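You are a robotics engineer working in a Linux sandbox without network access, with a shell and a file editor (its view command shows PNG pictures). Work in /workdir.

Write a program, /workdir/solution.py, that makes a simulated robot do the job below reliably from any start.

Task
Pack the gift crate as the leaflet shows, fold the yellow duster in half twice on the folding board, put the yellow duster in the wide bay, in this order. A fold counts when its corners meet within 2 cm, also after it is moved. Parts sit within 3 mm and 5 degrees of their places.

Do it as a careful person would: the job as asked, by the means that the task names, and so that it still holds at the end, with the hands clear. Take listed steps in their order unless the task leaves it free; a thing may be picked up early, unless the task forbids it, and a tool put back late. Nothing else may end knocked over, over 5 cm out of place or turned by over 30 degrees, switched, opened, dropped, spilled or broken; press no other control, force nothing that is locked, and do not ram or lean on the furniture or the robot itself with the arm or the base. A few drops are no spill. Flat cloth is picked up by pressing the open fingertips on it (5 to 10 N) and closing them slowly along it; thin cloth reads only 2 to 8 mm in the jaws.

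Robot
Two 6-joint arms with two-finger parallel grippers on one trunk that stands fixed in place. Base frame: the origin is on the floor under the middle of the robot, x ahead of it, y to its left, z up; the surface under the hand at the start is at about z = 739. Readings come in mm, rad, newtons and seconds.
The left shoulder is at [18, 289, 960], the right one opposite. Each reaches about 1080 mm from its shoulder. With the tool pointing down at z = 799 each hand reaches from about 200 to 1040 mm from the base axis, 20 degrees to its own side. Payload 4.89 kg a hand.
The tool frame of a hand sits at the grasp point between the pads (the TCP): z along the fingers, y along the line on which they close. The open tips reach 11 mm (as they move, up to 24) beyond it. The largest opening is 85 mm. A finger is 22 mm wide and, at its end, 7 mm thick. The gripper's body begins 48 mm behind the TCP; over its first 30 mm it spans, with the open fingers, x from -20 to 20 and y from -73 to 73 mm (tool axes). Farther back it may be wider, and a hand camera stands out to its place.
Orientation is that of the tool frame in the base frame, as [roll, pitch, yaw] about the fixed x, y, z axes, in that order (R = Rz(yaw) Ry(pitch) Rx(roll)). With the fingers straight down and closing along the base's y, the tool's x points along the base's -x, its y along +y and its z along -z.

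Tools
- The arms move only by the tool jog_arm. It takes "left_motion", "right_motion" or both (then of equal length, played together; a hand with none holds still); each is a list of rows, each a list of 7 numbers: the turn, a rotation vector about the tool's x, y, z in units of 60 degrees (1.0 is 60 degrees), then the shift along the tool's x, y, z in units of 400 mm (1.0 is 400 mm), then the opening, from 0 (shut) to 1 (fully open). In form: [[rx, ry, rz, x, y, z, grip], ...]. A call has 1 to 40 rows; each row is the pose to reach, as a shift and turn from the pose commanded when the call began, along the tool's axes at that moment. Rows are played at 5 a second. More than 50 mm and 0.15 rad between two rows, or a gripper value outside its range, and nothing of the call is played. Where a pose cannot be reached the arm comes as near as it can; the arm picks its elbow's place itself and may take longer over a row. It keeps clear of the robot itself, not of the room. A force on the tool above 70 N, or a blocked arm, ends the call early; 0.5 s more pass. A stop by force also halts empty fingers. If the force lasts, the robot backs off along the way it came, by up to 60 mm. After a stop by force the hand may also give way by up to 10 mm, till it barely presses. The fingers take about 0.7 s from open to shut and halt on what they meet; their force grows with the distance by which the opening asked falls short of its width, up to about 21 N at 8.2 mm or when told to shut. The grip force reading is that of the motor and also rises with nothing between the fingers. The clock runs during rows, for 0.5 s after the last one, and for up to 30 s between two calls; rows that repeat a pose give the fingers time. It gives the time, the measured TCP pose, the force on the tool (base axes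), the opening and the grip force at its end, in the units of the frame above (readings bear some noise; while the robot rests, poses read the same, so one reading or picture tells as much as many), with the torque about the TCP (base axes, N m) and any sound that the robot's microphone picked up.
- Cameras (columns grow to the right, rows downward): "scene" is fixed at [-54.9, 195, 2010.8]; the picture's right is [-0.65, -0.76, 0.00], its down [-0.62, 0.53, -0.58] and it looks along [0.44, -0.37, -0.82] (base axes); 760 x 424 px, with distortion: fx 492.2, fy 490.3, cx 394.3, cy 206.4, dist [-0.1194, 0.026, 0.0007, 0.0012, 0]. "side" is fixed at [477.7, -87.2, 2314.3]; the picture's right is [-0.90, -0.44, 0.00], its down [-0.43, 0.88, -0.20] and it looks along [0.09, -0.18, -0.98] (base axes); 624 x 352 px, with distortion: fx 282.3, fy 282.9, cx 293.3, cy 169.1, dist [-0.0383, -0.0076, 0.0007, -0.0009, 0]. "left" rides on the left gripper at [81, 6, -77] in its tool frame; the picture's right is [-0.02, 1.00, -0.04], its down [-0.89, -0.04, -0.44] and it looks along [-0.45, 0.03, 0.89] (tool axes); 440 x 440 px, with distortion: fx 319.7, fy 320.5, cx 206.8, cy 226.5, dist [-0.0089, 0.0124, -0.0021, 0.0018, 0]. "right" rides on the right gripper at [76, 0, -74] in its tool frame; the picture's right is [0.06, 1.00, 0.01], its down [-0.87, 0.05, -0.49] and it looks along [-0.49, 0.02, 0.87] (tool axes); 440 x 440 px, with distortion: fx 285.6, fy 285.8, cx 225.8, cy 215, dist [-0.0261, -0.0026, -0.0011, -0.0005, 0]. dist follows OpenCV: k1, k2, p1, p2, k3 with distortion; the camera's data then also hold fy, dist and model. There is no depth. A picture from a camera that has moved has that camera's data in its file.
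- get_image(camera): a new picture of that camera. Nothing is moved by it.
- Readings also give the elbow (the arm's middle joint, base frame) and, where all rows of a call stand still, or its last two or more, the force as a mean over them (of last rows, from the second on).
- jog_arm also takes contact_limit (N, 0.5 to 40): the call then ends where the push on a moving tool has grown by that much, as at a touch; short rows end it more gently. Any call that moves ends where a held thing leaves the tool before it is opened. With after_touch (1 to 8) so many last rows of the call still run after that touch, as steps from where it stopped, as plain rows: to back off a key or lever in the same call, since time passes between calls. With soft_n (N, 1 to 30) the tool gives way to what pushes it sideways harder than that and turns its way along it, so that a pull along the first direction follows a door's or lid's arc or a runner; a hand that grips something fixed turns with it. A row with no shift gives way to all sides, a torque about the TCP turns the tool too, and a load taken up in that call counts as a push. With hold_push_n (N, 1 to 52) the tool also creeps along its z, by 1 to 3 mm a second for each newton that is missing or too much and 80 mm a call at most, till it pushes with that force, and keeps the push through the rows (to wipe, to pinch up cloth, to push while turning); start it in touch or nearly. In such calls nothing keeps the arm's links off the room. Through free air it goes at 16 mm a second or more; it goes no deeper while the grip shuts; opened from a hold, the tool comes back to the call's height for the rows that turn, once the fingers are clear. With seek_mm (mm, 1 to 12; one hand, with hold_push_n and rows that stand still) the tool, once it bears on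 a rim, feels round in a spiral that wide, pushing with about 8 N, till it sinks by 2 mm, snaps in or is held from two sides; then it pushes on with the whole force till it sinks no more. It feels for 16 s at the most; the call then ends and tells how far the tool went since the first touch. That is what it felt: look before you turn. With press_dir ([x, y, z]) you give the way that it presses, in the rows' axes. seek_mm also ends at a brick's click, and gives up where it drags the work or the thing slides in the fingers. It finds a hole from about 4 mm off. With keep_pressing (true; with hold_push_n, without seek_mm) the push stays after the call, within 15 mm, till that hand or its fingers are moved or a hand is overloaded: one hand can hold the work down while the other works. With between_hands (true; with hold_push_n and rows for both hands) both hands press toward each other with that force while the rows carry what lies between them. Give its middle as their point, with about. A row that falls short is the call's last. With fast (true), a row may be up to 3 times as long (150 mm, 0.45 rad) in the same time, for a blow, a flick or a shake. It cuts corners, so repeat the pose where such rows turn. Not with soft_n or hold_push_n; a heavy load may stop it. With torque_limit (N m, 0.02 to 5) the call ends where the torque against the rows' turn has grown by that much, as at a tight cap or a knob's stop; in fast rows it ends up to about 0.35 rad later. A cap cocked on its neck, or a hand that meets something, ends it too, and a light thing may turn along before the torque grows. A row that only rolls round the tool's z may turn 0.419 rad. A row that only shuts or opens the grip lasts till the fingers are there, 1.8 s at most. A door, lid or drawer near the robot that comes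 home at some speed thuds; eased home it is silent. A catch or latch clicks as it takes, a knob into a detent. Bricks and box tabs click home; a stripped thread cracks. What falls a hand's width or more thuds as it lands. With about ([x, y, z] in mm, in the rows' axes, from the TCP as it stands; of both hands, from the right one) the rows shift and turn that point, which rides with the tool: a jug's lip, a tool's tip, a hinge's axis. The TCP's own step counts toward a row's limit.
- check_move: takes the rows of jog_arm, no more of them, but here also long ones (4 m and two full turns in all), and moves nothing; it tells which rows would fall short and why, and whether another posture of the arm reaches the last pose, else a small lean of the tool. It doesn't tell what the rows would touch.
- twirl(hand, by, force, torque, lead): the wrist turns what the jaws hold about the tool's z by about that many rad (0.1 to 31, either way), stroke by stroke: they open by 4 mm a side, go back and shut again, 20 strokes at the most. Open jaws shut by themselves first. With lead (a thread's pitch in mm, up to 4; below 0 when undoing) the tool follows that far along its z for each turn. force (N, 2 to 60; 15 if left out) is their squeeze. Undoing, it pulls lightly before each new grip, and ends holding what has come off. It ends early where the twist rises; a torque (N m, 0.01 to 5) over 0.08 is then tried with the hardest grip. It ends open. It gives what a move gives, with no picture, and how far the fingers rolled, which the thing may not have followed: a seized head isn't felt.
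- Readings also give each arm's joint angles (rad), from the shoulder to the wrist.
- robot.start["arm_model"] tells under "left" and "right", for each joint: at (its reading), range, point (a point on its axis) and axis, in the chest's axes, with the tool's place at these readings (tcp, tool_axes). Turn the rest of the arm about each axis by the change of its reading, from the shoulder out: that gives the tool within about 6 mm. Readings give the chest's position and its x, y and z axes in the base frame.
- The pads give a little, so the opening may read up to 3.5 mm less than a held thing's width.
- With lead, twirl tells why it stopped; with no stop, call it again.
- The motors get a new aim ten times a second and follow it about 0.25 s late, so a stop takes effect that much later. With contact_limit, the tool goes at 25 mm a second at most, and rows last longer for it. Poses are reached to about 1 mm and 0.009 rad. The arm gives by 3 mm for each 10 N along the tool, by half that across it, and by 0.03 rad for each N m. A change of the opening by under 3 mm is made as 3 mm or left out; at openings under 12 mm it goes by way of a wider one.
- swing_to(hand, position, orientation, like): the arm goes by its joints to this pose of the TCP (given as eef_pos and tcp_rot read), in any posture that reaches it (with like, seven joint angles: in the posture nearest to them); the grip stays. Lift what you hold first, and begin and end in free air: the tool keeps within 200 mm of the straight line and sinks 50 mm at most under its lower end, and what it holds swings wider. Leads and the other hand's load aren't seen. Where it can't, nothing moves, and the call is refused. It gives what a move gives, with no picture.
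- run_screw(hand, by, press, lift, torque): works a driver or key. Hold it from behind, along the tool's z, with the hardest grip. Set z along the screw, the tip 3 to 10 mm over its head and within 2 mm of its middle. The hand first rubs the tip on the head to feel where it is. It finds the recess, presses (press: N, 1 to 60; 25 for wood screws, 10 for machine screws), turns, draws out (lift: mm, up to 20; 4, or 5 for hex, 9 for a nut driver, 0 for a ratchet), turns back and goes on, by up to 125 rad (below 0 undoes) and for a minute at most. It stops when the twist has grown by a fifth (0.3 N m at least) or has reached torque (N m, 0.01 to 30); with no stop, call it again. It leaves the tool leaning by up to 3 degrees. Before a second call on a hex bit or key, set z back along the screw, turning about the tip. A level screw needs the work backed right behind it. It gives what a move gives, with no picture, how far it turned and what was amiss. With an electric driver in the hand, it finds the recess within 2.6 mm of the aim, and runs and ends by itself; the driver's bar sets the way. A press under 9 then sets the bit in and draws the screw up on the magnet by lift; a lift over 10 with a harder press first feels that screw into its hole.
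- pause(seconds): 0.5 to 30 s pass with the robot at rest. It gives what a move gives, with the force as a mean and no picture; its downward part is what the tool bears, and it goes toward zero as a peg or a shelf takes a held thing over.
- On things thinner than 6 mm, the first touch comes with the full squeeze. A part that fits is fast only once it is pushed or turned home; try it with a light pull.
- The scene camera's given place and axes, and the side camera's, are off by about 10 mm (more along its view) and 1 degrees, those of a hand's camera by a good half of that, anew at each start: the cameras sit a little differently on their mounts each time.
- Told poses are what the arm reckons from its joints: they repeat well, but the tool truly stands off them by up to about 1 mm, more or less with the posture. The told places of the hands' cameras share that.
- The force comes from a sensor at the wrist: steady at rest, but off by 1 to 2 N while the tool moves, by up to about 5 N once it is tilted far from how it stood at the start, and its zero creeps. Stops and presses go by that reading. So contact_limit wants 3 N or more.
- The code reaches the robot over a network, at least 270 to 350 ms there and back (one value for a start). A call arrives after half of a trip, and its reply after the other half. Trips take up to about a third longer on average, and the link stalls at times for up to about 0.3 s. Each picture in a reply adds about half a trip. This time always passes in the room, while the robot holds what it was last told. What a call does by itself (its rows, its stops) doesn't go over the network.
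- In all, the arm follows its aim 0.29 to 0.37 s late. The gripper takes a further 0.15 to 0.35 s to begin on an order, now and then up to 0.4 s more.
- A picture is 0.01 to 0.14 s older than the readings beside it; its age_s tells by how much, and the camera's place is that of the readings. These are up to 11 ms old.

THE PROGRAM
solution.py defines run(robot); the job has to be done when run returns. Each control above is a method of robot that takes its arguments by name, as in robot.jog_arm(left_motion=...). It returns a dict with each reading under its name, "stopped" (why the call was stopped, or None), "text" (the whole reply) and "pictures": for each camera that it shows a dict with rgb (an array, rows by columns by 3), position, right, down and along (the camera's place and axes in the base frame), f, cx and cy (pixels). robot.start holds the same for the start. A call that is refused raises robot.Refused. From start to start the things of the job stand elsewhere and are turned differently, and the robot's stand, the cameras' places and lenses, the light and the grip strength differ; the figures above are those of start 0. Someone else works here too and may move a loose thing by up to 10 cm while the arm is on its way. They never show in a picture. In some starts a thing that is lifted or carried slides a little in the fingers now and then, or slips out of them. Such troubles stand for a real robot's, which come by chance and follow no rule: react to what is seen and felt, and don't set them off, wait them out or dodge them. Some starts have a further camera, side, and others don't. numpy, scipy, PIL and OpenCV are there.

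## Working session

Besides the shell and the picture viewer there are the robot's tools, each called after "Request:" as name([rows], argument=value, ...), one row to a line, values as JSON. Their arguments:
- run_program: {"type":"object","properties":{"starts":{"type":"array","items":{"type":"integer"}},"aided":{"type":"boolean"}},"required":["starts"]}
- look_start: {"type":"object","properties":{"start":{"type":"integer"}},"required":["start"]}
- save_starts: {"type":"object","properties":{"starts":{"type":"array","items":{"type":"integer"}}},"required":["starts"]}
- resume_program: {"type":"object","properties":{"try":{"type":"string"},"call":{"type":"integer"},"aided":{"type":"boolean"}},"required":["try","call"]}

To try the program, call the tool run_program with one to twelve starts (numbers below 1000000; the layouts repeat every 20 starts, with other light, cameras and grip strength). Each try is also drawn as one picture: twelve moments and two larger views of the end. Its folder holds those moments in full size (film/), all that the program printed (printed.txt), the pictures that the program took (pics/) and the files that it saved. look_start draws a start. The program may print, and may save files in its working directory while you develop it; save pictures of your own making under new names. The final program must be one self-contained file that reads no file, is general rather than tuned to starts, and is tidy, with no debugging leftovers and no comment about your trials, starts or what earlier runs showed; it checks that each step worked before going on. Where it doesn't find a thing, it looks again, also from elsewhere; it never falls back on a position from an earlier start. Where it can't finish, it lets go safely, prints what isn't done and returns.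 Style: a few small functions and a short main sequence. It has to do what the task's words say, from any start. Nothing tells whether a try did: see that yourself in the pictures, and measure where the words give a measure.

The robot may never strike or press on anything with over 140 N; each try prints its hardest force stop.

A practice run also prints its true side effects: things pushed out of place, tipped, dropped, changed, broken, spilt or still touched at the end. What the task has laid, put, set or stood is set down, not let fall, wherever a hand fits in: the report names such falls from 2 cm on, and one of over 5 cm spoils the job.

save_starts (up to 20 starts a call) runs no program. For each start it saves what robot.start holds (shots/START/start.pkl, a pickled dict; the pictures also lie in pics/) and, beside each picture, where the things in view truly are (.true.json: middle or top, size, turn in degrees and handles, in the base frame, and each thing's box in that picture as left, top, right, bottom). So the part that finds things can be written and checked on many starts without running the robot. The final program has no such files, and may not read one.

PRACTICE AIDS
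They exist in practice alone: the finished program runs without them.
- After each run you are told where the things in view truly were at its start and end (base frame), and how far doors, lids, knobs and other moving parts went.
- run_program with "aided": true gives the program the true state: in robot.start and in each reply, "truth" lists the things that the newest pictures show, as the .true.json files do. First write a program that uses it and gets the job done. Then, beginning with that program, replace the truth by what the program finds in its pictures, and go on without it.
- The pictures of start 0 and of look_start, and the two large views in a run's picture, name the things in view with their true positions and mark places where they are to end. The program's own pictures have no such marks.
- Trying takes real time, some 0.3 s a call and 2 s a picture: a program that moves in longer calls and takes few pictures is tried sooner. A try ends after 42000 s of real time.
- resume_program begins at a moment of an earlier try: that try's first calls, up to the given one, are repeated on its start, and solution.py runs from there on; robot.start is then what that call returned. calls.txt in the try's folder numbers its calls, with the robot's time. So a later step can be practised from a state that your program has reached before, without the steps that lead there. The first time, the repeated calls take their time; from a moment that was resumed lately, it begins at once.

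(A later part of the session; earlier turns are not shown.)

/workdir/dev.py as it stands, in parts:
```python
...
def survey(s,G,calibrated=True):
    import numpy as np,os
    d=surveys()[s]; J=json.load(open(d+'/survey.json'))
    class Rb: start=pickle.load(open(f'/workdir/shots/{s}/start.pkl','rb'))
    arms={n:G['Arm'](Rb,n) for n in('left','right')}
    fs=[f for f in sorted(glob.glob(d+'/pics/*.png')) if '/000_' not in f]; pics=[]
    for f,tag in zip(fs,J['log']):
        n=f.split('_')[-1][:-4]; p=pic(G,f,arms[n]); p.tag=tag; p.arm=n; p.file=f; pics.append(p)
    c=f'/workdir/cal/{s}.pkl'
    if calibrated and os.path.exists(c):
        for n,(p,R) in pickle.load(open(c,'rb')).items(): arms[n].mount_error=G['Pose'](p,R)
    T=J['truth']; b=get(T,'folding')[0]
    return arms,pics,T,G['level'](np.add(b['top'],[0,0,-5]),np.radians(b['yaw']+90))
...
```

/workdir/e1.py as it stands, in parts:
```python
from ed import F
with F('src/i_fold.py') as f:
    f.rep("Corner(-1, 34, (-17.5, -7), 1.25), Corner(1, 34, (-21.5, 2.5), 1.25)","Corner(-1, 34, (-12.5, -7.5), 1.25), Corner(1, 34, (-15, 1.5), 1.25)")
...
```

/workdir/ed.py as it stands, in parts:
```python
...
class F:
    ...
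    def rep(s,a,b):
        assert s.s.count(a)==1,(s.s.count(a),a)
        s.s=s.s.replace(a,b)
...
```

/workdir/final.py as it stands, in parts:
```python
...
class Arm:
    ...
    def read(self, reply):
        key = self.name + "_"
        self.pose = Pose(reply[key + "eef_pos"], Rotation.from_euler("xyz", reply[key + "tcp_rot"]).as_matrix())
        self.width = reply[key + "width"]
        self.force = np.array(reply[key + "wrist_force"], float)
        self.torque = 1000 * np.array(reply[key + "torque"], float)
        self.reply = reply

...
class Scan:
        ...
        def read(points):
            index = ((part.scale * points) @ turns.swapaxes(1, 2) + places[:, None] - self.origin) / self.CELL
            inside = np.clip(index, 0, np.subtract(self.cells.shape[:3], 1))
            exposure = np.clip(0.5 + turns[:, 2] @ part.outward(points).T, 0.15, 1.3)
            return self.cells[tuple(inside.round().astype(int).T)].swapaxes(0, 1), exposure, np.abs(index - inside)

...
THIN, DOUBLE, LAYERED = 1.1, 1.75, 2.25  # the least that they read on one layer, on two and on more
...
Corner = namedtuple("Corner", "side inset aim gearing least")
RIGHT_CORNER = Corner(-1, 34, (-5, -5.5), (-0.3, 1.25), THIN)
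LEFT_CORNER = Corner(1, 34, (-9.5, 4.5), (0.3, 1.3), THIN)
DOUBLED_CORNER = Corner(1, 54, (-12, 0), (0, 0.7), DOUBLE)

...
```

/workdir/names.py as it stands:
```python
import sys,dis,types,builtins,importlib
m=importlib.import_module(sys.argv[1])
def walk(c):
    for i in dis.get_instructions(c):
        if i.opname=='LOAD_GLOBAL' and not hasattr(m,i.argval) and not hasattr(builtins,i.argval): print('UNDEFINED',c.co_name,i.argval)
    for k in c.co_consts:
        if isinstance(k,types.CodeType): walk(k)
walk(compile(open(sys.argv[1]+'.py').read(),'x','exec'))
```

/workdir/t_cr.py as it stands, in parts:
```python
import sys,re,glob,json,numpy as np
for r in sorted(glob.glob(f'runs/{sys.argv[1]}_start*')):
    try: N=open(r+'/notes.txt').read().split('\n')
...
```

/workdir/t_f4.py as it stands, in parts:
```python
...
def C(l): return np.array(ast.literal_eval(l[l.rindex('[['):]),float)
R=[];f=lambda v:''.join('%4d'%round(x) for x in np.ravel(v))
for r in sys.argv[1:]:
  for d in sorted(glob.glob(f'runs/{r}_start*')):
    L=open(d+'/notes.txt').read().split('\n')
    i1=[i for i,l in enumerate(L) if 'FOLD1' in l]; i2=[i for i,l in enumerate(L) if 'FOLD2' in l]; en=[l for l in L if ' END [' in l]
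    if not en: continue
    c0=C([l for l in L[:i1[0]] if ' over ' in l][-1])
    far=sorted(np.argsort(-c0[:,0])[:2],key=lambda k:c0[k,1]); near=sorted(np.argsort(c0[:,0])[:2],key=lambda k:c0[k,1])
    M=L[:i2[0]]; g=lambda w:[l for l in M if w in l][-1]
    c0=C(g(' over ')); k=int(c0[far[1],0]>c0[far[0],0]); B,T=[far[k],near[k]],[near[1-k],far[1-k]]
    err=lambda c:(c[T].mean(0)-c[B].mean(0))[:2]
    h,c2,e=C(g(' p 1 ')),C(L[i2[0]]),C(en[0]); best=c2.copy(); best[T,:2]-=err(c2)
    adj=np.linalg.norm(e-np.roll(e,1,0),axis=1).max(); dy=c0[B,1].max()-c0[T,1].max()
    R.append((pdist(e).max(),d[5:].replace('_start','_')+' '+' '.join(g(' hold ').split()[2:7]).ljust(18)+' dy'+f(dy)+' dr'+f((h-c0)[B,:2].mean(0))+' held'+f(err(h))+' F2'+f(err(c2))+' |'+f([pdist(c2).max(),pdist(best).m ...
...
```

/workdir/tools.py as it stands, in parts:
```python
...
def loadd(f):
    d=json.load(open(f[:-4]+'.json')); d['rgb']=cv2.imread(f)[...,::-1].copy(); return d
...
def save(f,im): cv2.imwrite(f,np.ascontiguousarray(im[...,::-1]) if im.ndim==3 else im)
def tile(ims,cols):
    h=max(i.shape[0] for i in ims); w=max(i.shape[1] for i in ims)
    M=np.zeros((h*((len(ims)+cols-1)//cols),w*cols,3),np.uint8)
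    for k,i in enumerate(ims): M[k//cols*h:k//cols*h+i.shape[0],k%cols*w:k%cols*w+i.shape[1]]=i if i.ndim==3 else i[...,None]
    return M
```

```bash
cd /workdir && cp solution.py final_099.py; ls runs/099_start200 runs/099_start200/film; cat > judge.py <<'E'
# rows: start | crate x y yaw | long x y ; long ; short ; short ; name ; feed ; spool ; oil ; pot ; pot ; wax | 4 corners
import numpy as np,sys
from scipy.spatial.distance import pdist
from scipy.optimize import least_squares
SEATS=np.array([(88.3,0),(30.7,0),(84.4,27.8),(84.4,-27.8),(-141.5,0),(117.3,55.5),(117.3,0),(117.3,-55.5),(59.5,55.5),(59.5,-55.5),(59.5,0)])
KIND=[(0,1),(2,3),(0,1),(2,3),(4,),(5,),(6,),(7,),(8,9),(10,),(8,9)]
N='long short long short name feed spool oil pot wax pot'.split()
for l in open(sys.argv[1]):
    s,c,p,k=(np.array(x.split(),float) for x in l.split('|')); p=p.reshape(-1,2)-c[:2]
    def err(x):
        a=np.radians(c[2]+90+x[1]); q=p@np.array([[np.cos(a),-np.sin(a)],[np.sin(a),np.cos(a)]])
        return np.array([min((q[i]-SEATS[j]*x[0] for j in KIND[i]),key=np.linalg.norm) for i in range(11)])
    x=least_squares(lambda x:err(x).ravel(),[1,0],bounds=([.8,-.5],[1.2,.5])).x; e=np.linalg.norm(err(x),axis=1)
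    print(int(s[0]),'scale %.3f worst part %s %.1f mm | widest corner gap %.1f'%(x[0],N[e.argmax()],e.max(),pdist(k.reshape(4,3)).max()),e.round(1))
E
cat > j099.txt <<'E'
200|636 -39 -107|720 -65 708 -90 666 -49 724 -37 499 3 765 -22 748 -74 732 -126 677 -109 693 -57 710 -5|535 45 748 539 39 748 524 36 753 541 40 746
201|646 -96 -96|738 -106 730 -134 679 -99 737 -77 499 -80 774 -52 768 -110 762 -166 702 -160 708 -103 715 -45|537 -24 739 535 -26 741 534 -22 742 533 -25 743
202|526 248 -82|612 259 612 233 557 252 605 286 389 228 632 316 638 265 647 211 592 203 584 255 576 310|398 287 749 400 278 754 406 281 747 403 283 748
203|510 136 -94|594 131 592 157 540 135 589 106 376 146 626 181 621 129 618 77 563 81 566 133 571 185|393 195 750 392 193 751 393 199 752 391 196 752
204|562 -40 -108|649 -67 654 -40 593 -50 636 -93 424 4 695 -22 677 -76 659 -131 604 -114 621 -59 639 -4|459 50 742 467 50 743 450 48 744 464 46 741
205|588 194 -80|680 211 681 182 620 201 670 239 439 167 699 275 710 216 721 159 661 147 650 206 640 263|456 229 742 455 225 742 447 222 745 456 227 741
206|589 -121 -99|685 -136 676 -165 623 -126 686 -105 435 -97 724 -80 717 -139 707 -201 663 -70 653 -129 645 -190|481 -44 753 481 -47 754 477 -43 755 474 -48 755
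207|634 -111 -103|665 -119 713 -158 723 -131 725 -103 492 -78 764 -83 751 -139 738 -194 707 -71 694 -125 681 -180|523 -37 748 535 -35 749 524 -33 748 519 -37 750
208|590 205 -81|687 220 687 189 625 209 679 249 436 183 709 285 718 226 727 164 664 155 655 216 647 275|452 240 750 459 239 755 467 242 749 459 242 750
209|624 219 -73|709 245 697 270 654 228 713 218 488 176 718 307 735 253 753 200 665 290 681 236 698 183|500 243 741 496 240 742 498 241 742 496 238 743
210|521 14 -97|615 3 615 33 553 10 606 -27 370 33 654 59 646 -2 639 -61 577 -54 584 5 592 66|413 84 749 417 84 750 403 79 748 420 80 746
211|540 -128 -106|632 -155 620 -182 572 -137 635 -126 392 -85 678 -106 661 -163 644 -221 585 -203 601 -146 618 -88|441 -39 738 440 -40 739 437 -35 741 435 -38 742
E
python3 judge.py j099.txt
```

```text
runs/099_start200:
calls.txt
film
film.png
pics
printed.txt
solution.py

runs/099_start200/film:
00_0s.png
01_36s.png
02_82s.png
03_158s.png
04_223s.png
05_343s.png
06_479s.png
07_736s.png
08_862s.png
09_1011s.png
10_1249s.png
11_1420s.png
200 scale 1.001 worst part name 1.7 mm | widest corner gap 18.8 [0.5 0.8 1.1 1.1 1.7 1.3 0.2 1.  1.  0.3 1.5]
201 scale 1.046 worst part long 1.2 mm | widest corner gap 5.7 [0.2 0.7 1.2 0.4 0.1 0.5 0.7 1.  0.6 0.3 0.9]
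202 scale 0.977 worst part spool 1.8 mm | widest corner gap 10.5 [1.2 0.7 1.3 1.2 0.7 1.7 1.8 0.7 1.  1.2 0.2]
203 scale 0.951 worst part short 1.6 mm | widest corner gap 6.2 [0.4 0.3 1.2 1.6 1.4 1.4 0.4 0.8 1.3 0.8 1.1]
204 scale 1.031 worst part pot 1.3 mm | widest corner gap 17.1 [0.7 1.  0.9 0.7 1.  0.4 0.7 0.9 1.3 0.7 1.2]
205 scale 1.061 worst part name 1.4 mm | widest corner gap 11.8 [0.1 0.8 1.1 0.7 1.4 0.8 0.8 0.3 0.6 0.5 0.8]
206 scale 1.098 worst part wax 1.8 mm | widest corner gap 8.3 [0.6 0.2 0.7 0.9 1.  1.4 1.2 0.7 0.5 1.8 1. ]
207 scale 1.028 worst part pot 1.7 mm | widest corner gap 16.2 [0.9 1.2 0.9 0.1 0.4 0.4 0.7 0.4 1.7 0.4 0.7]
208 scale 1.105 worst part long 1.8 mm | widest corner gap 15.2 [0.6 0.5 1.8 1.4 1.5 0.  1.6 0.5 0.8 1.2 1.2]
209 scale 1.002 worst part feed 1.8 mm | widest corner gap 6.7 [0.5 0.8 0.6 0.6 1.2 1.8 1.5 0.8 0.6 0.7 0.8]
210 scale 1.076 worst part short 1.4 mm | widest corner gap 17.1 [0.8 0.5 0.8 1.4 0.2 1.4 0.5 0.2 0.9 1.2 0.6]
211 scale 1.079 worst part short 1.5 mm | widest corner gap 7.3 [0.6 1.  0.3 1.5 1.5 0.3 0.7 0.7 0.5 0.6 0.6]
```

```bash
cd /workdir && cat > t_end.py <<'E'
from dev import *
import cv2,numpy as np
ims=[]
for d in sorted(glob.glob(f'runs/{sys.argv[1]}_start*')):
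    f=max(glob.glob(d+'/pics/*_right.png'),key=lambda f:int(f.split('/')[-1].split('_')[0]))
    im=cv2.resize(loadd(f)['rgb'],(330,330),interpolation=cv2.INTER_AREA); cv2.putText(im,d.split('start')[1],(2,14),0,.5,(255,0,0)); ims.append(im)
save('v/a.png',tile(ims,4))
E
python3 t_end.py 099; cat runs/099*/printed.txt | sort | uniq -c
```

```text
     12 Done: the crate is packed and the folded duster lies in its wide bay.
```

View /workdir/v/a.png

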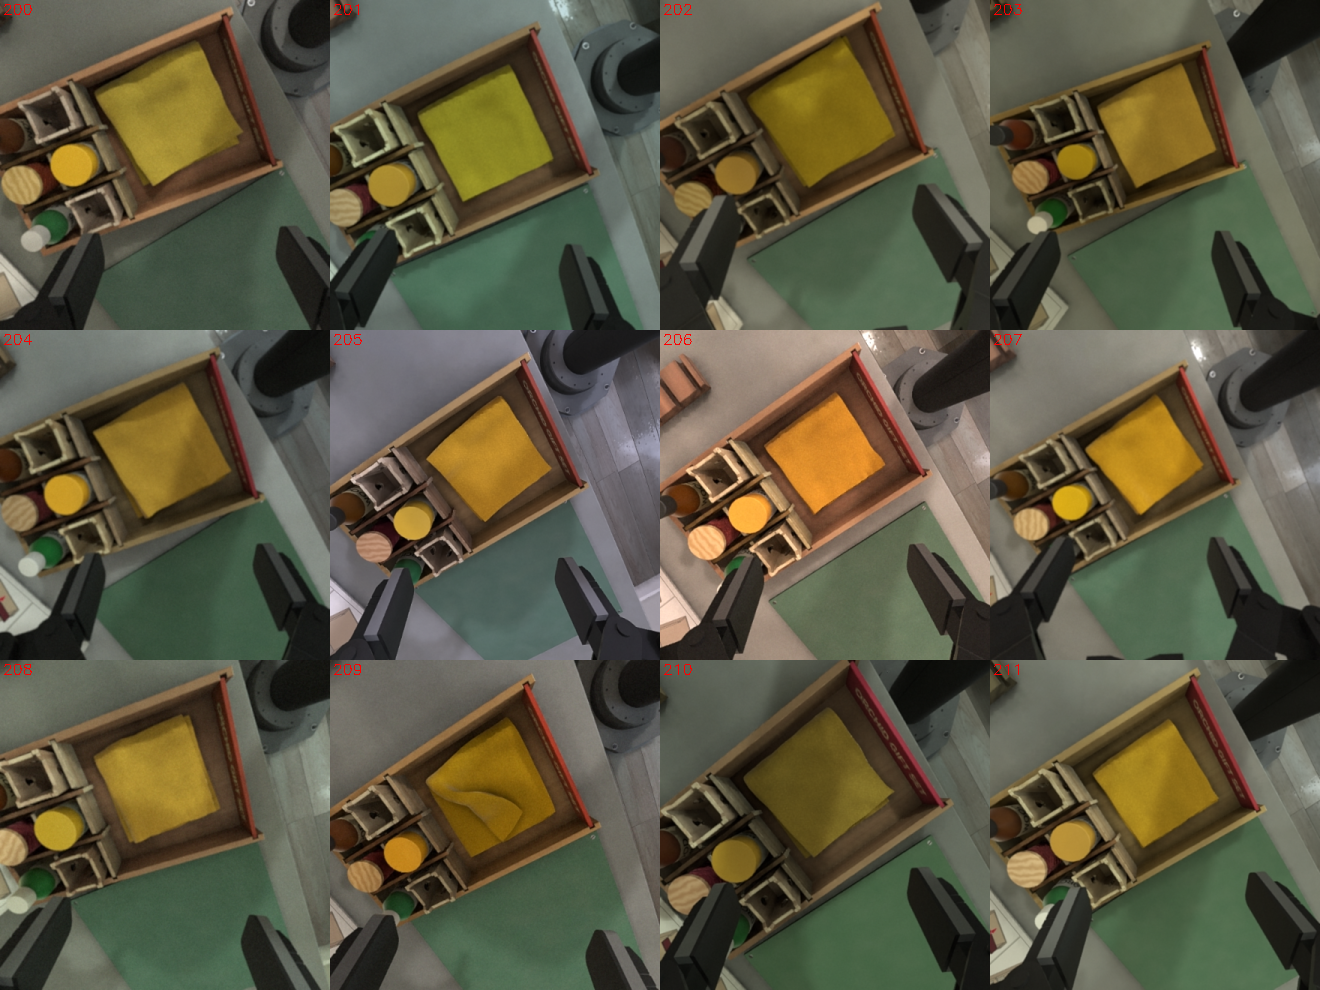

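```bash
cd /workdir; cat > t_end2.py <<'E'
from dev import *
import cv2,numpy as np
ims=[]
for r in sys.argv[1:]:
  for d in sorted(glob.glob(f'runs/{r}_start*')):
    f=max(glob.glob(d+'/pics/*_right.png'),key=lambda f:int(f.split('/')[-1].split('_')[0]))
    im=cv2.resize(loadd(f)['rgb'][50:300,100:350],(140,140),interpolation=cv2.INTER_AREA); cv2.putText(im,d.split('start')[1],(2,14),0,.5,(255,255,255)); ims.append(im)
save('v/a.png',tile(ims,8))
d='runs/099_start209'; fs=sorted(glob.glob(d+'/pics/*.png'),key=lambda f:int(f.split('/')[-1].split('_')[0]))[-14:-2]
save('v/b.png',tile([cv2.putText(cv2.resize(loadd(f)['rgb'],(220,220),interpolation=cv2.INTER_AREA),f.split('/')[-1][:-4],(2,14),0,.5,(255,0,0)) for f in fs],6))
E
python3 t_end2.py 083 090 097 098
```

```text
(no output)
```

View /workdir/v/a.png

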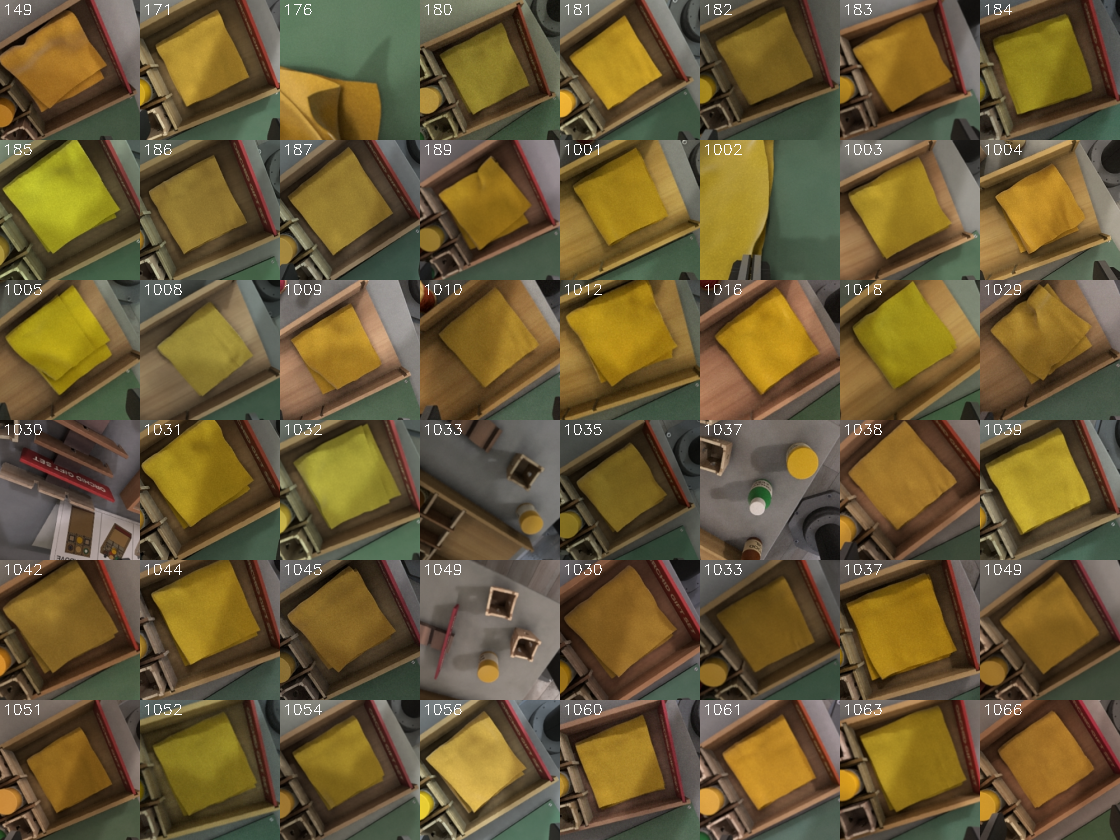

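View /workdir/v/b.png

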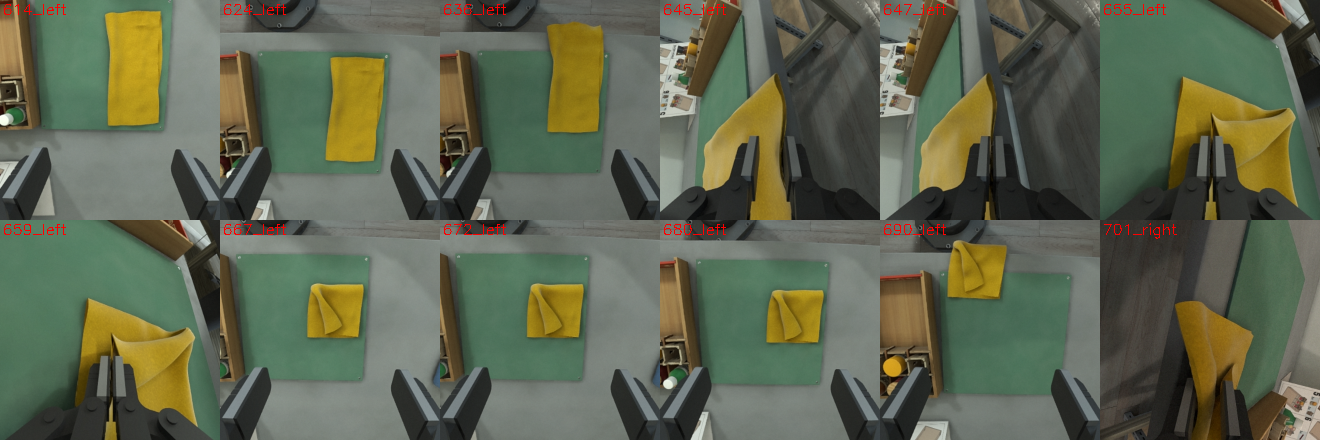

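```bash
cd /workdir && cat > t_f5.py <<'E'
# END corner offsets in the packet's frame, order b bt t tt
import sys,glob,re,ast,numpy as np
from scipy.spatial.distance import pdist
from scipy.optimize import minimize
def C(l): return np.array(ast.literal_eval(l[l.rindex('[['):]),float)
AIM={'081':0,'083':0,'090':-1.5,'097':-1.5}
R={}
for r in sys.argv[1:]:
  for d in sorted(glob.glob(f'runs/{r}_start*')):
    L=open(d+'/notes.txt').read().split('\n')
    i1=[i for i,l in enumerate(L) if 'FOLD1' in l]; i2=[i for i,l in enumerate(L) if 'FOLD2' in l]; en=[l for l in L if ' END [' in l]
    if not en: continue
    c0=C([l for l in L[:i1[0]] if ' over ' in l][-1]); c1=C(L[i1[0]])
    far=sorted(np.argsort(-c0[:,0])[:2],key=lambda k:c0[k,1]); near=sorted(np.argsort(c0[:,0])[:2],key=lambda k:c0[k,1])
    M=L[:i2[0]]; g=lambda w:[l for l in M if w in l][-1]
    c0=C(g(' over ')); k=int(c0[far[1],0]>c0[far[0],0]); o=[far[k],near[k],near[1-k],far[1-k]]
    e=C(en[0])[o]; e=(e-e[0])[:,[1,0,2]]*[1,-1,1]; c2=C(L[i2[0]])[o]
    if pdist(e).max()<26: R.setdefault(r,[]).append((e,c2-c2[0],(c1[near]-c1[far]),g(' hold ').split()[2],k))
f=lambda v:''.join('%6.1f'%x for x in np.ravel(v))
A=[x for r in R for x in R[r]]
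for n,S in list(R.items())+[(a,[x for x in A if x[3]==a]) for a in('left','right')]:
    print(n.ljust(5),len(S),'F1',f(np.mean([x[2][:,:2] for x in S],0)),'| F2',f(np.mean([x[1][1:,:2] for x in S],0)),'| END',f(np.mean([x[0][1:,:2] for x in S],0)))
print('sd',f(np.std([x[0][1:,:2] for x in A],0)),'k',sum(x[4] for x in A))
for n,S in (('all',A),('09x',[x for r in R if r>'089' for x in R[r]])):
    cost=lambda v:np.mean([pdist(x[0]+np.r_[[[0,0,0]],np.c_[v.reshape(3,2),[0]*3]]).max()**3 for x in S])**(1/3)
    v=minimize(cost,np.zeros(6),method='Powell').x; print(n,cost(np.zeros(6)).round(1),cost(v).round(1),v.round(1))
E
python3 t_f5.py 081 083 090 097 098
```

```text
081   10 F1    1.4   0.3   1.4   0.0 | F2   -2.6   2.3   2.2   0.3  -3.2   2.0 | END    0.3   3.1   2.2   5.6  -1.2   6.7
083   9 F1   -3.4  -1.1   0.9  -1.2 | F2   -1.0  -2.9   2.4  -1.1  -0.8   1.2 | END   -0.4  -0.2   0.7   4.6  -0.9   6.2
090   7 F1   -3.7  -1.7   3.7  -5.1 | F2   -0.6  -3.3   0.3  -3.4  -3.0  -2.4 | END    0.1   0.3   1.7   1.7  -0.1   2.3
097   8 F1    2.4   0.0  -1.4  -1.8 | F2    1.0   1.6   0.4   0.6  -3.5   4.5 | END    2.0   4.0   2.8   6.0  -1.8  10.1
098   12 F1   -0.1   1.3  -2.5   1.2 | F2   -3.2   1.0   1.4  -1.2  -5.7   4.8 | END   -0.8   1.5   2.1   3.7  -2.9   8.2
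left  22 F1   -0.2   1.1   1.3  -1.9 | F2   -1.9   0.1  -0.3   0.3  -4.5   2.5 | END   -0.3   2.3   1.1   5.3  -2.1   7.0
right 24 F1   -0.8  -1.1  -0.9  -0.2 | F2   -1.2  -0.1   3.0  -1.9  -2.4   2.2 | END    0.5   1.3   2.6   3.5  -1.0   6.9
sd    4.0   4.2   3.3   4.5   3.4   6.8 k 0
all 14.3 12.4 [-0.8 -0.5 -1.7 -4.5  0.8 -6.8]
09x 15.8 13.9 [-0.8 -0.2 -2.2 -4.4  0.9 -6.8]
```

```bash
cd /workdir && python3 - <<'E'
from ed import F
with F('src/i_fold.py') as f:
    f.rep('Corner(1, 34, (-9.5, 4.5),','Corner(1, 34, (-7, 4.5),')
    f.rep('Corner(1, 54, (-12, 0), (0, 0.7), DOUBLE)','Corner(1, 54, (-12, -3.5), (0, 0.7), DOUBLE)')
E
python3 strip.py | tail -1; python3 names.py final; cp final.py solution.py; diff solution.py final_099.py
```

```text
undefined {'trouble'} 2216 lines
1798,1799c1798,1799
< LEFT_CORNER = Corner(1, 34, (-7, 4.5), (0.3, 1.3), THIN)
< DOUBLED_CORNER = Corner(1, 54, (-12, -3.5), (0, 0.7), DOUBLE)
---
> LEFT_CORNER = Corner(1, 34, (-9.5, 4.5), (0.3, 1.3), THIN)
> DOUBLED_CORNER = Corner(1, 54, (-12, 0), (0, 0.7), DOUBLE)
```

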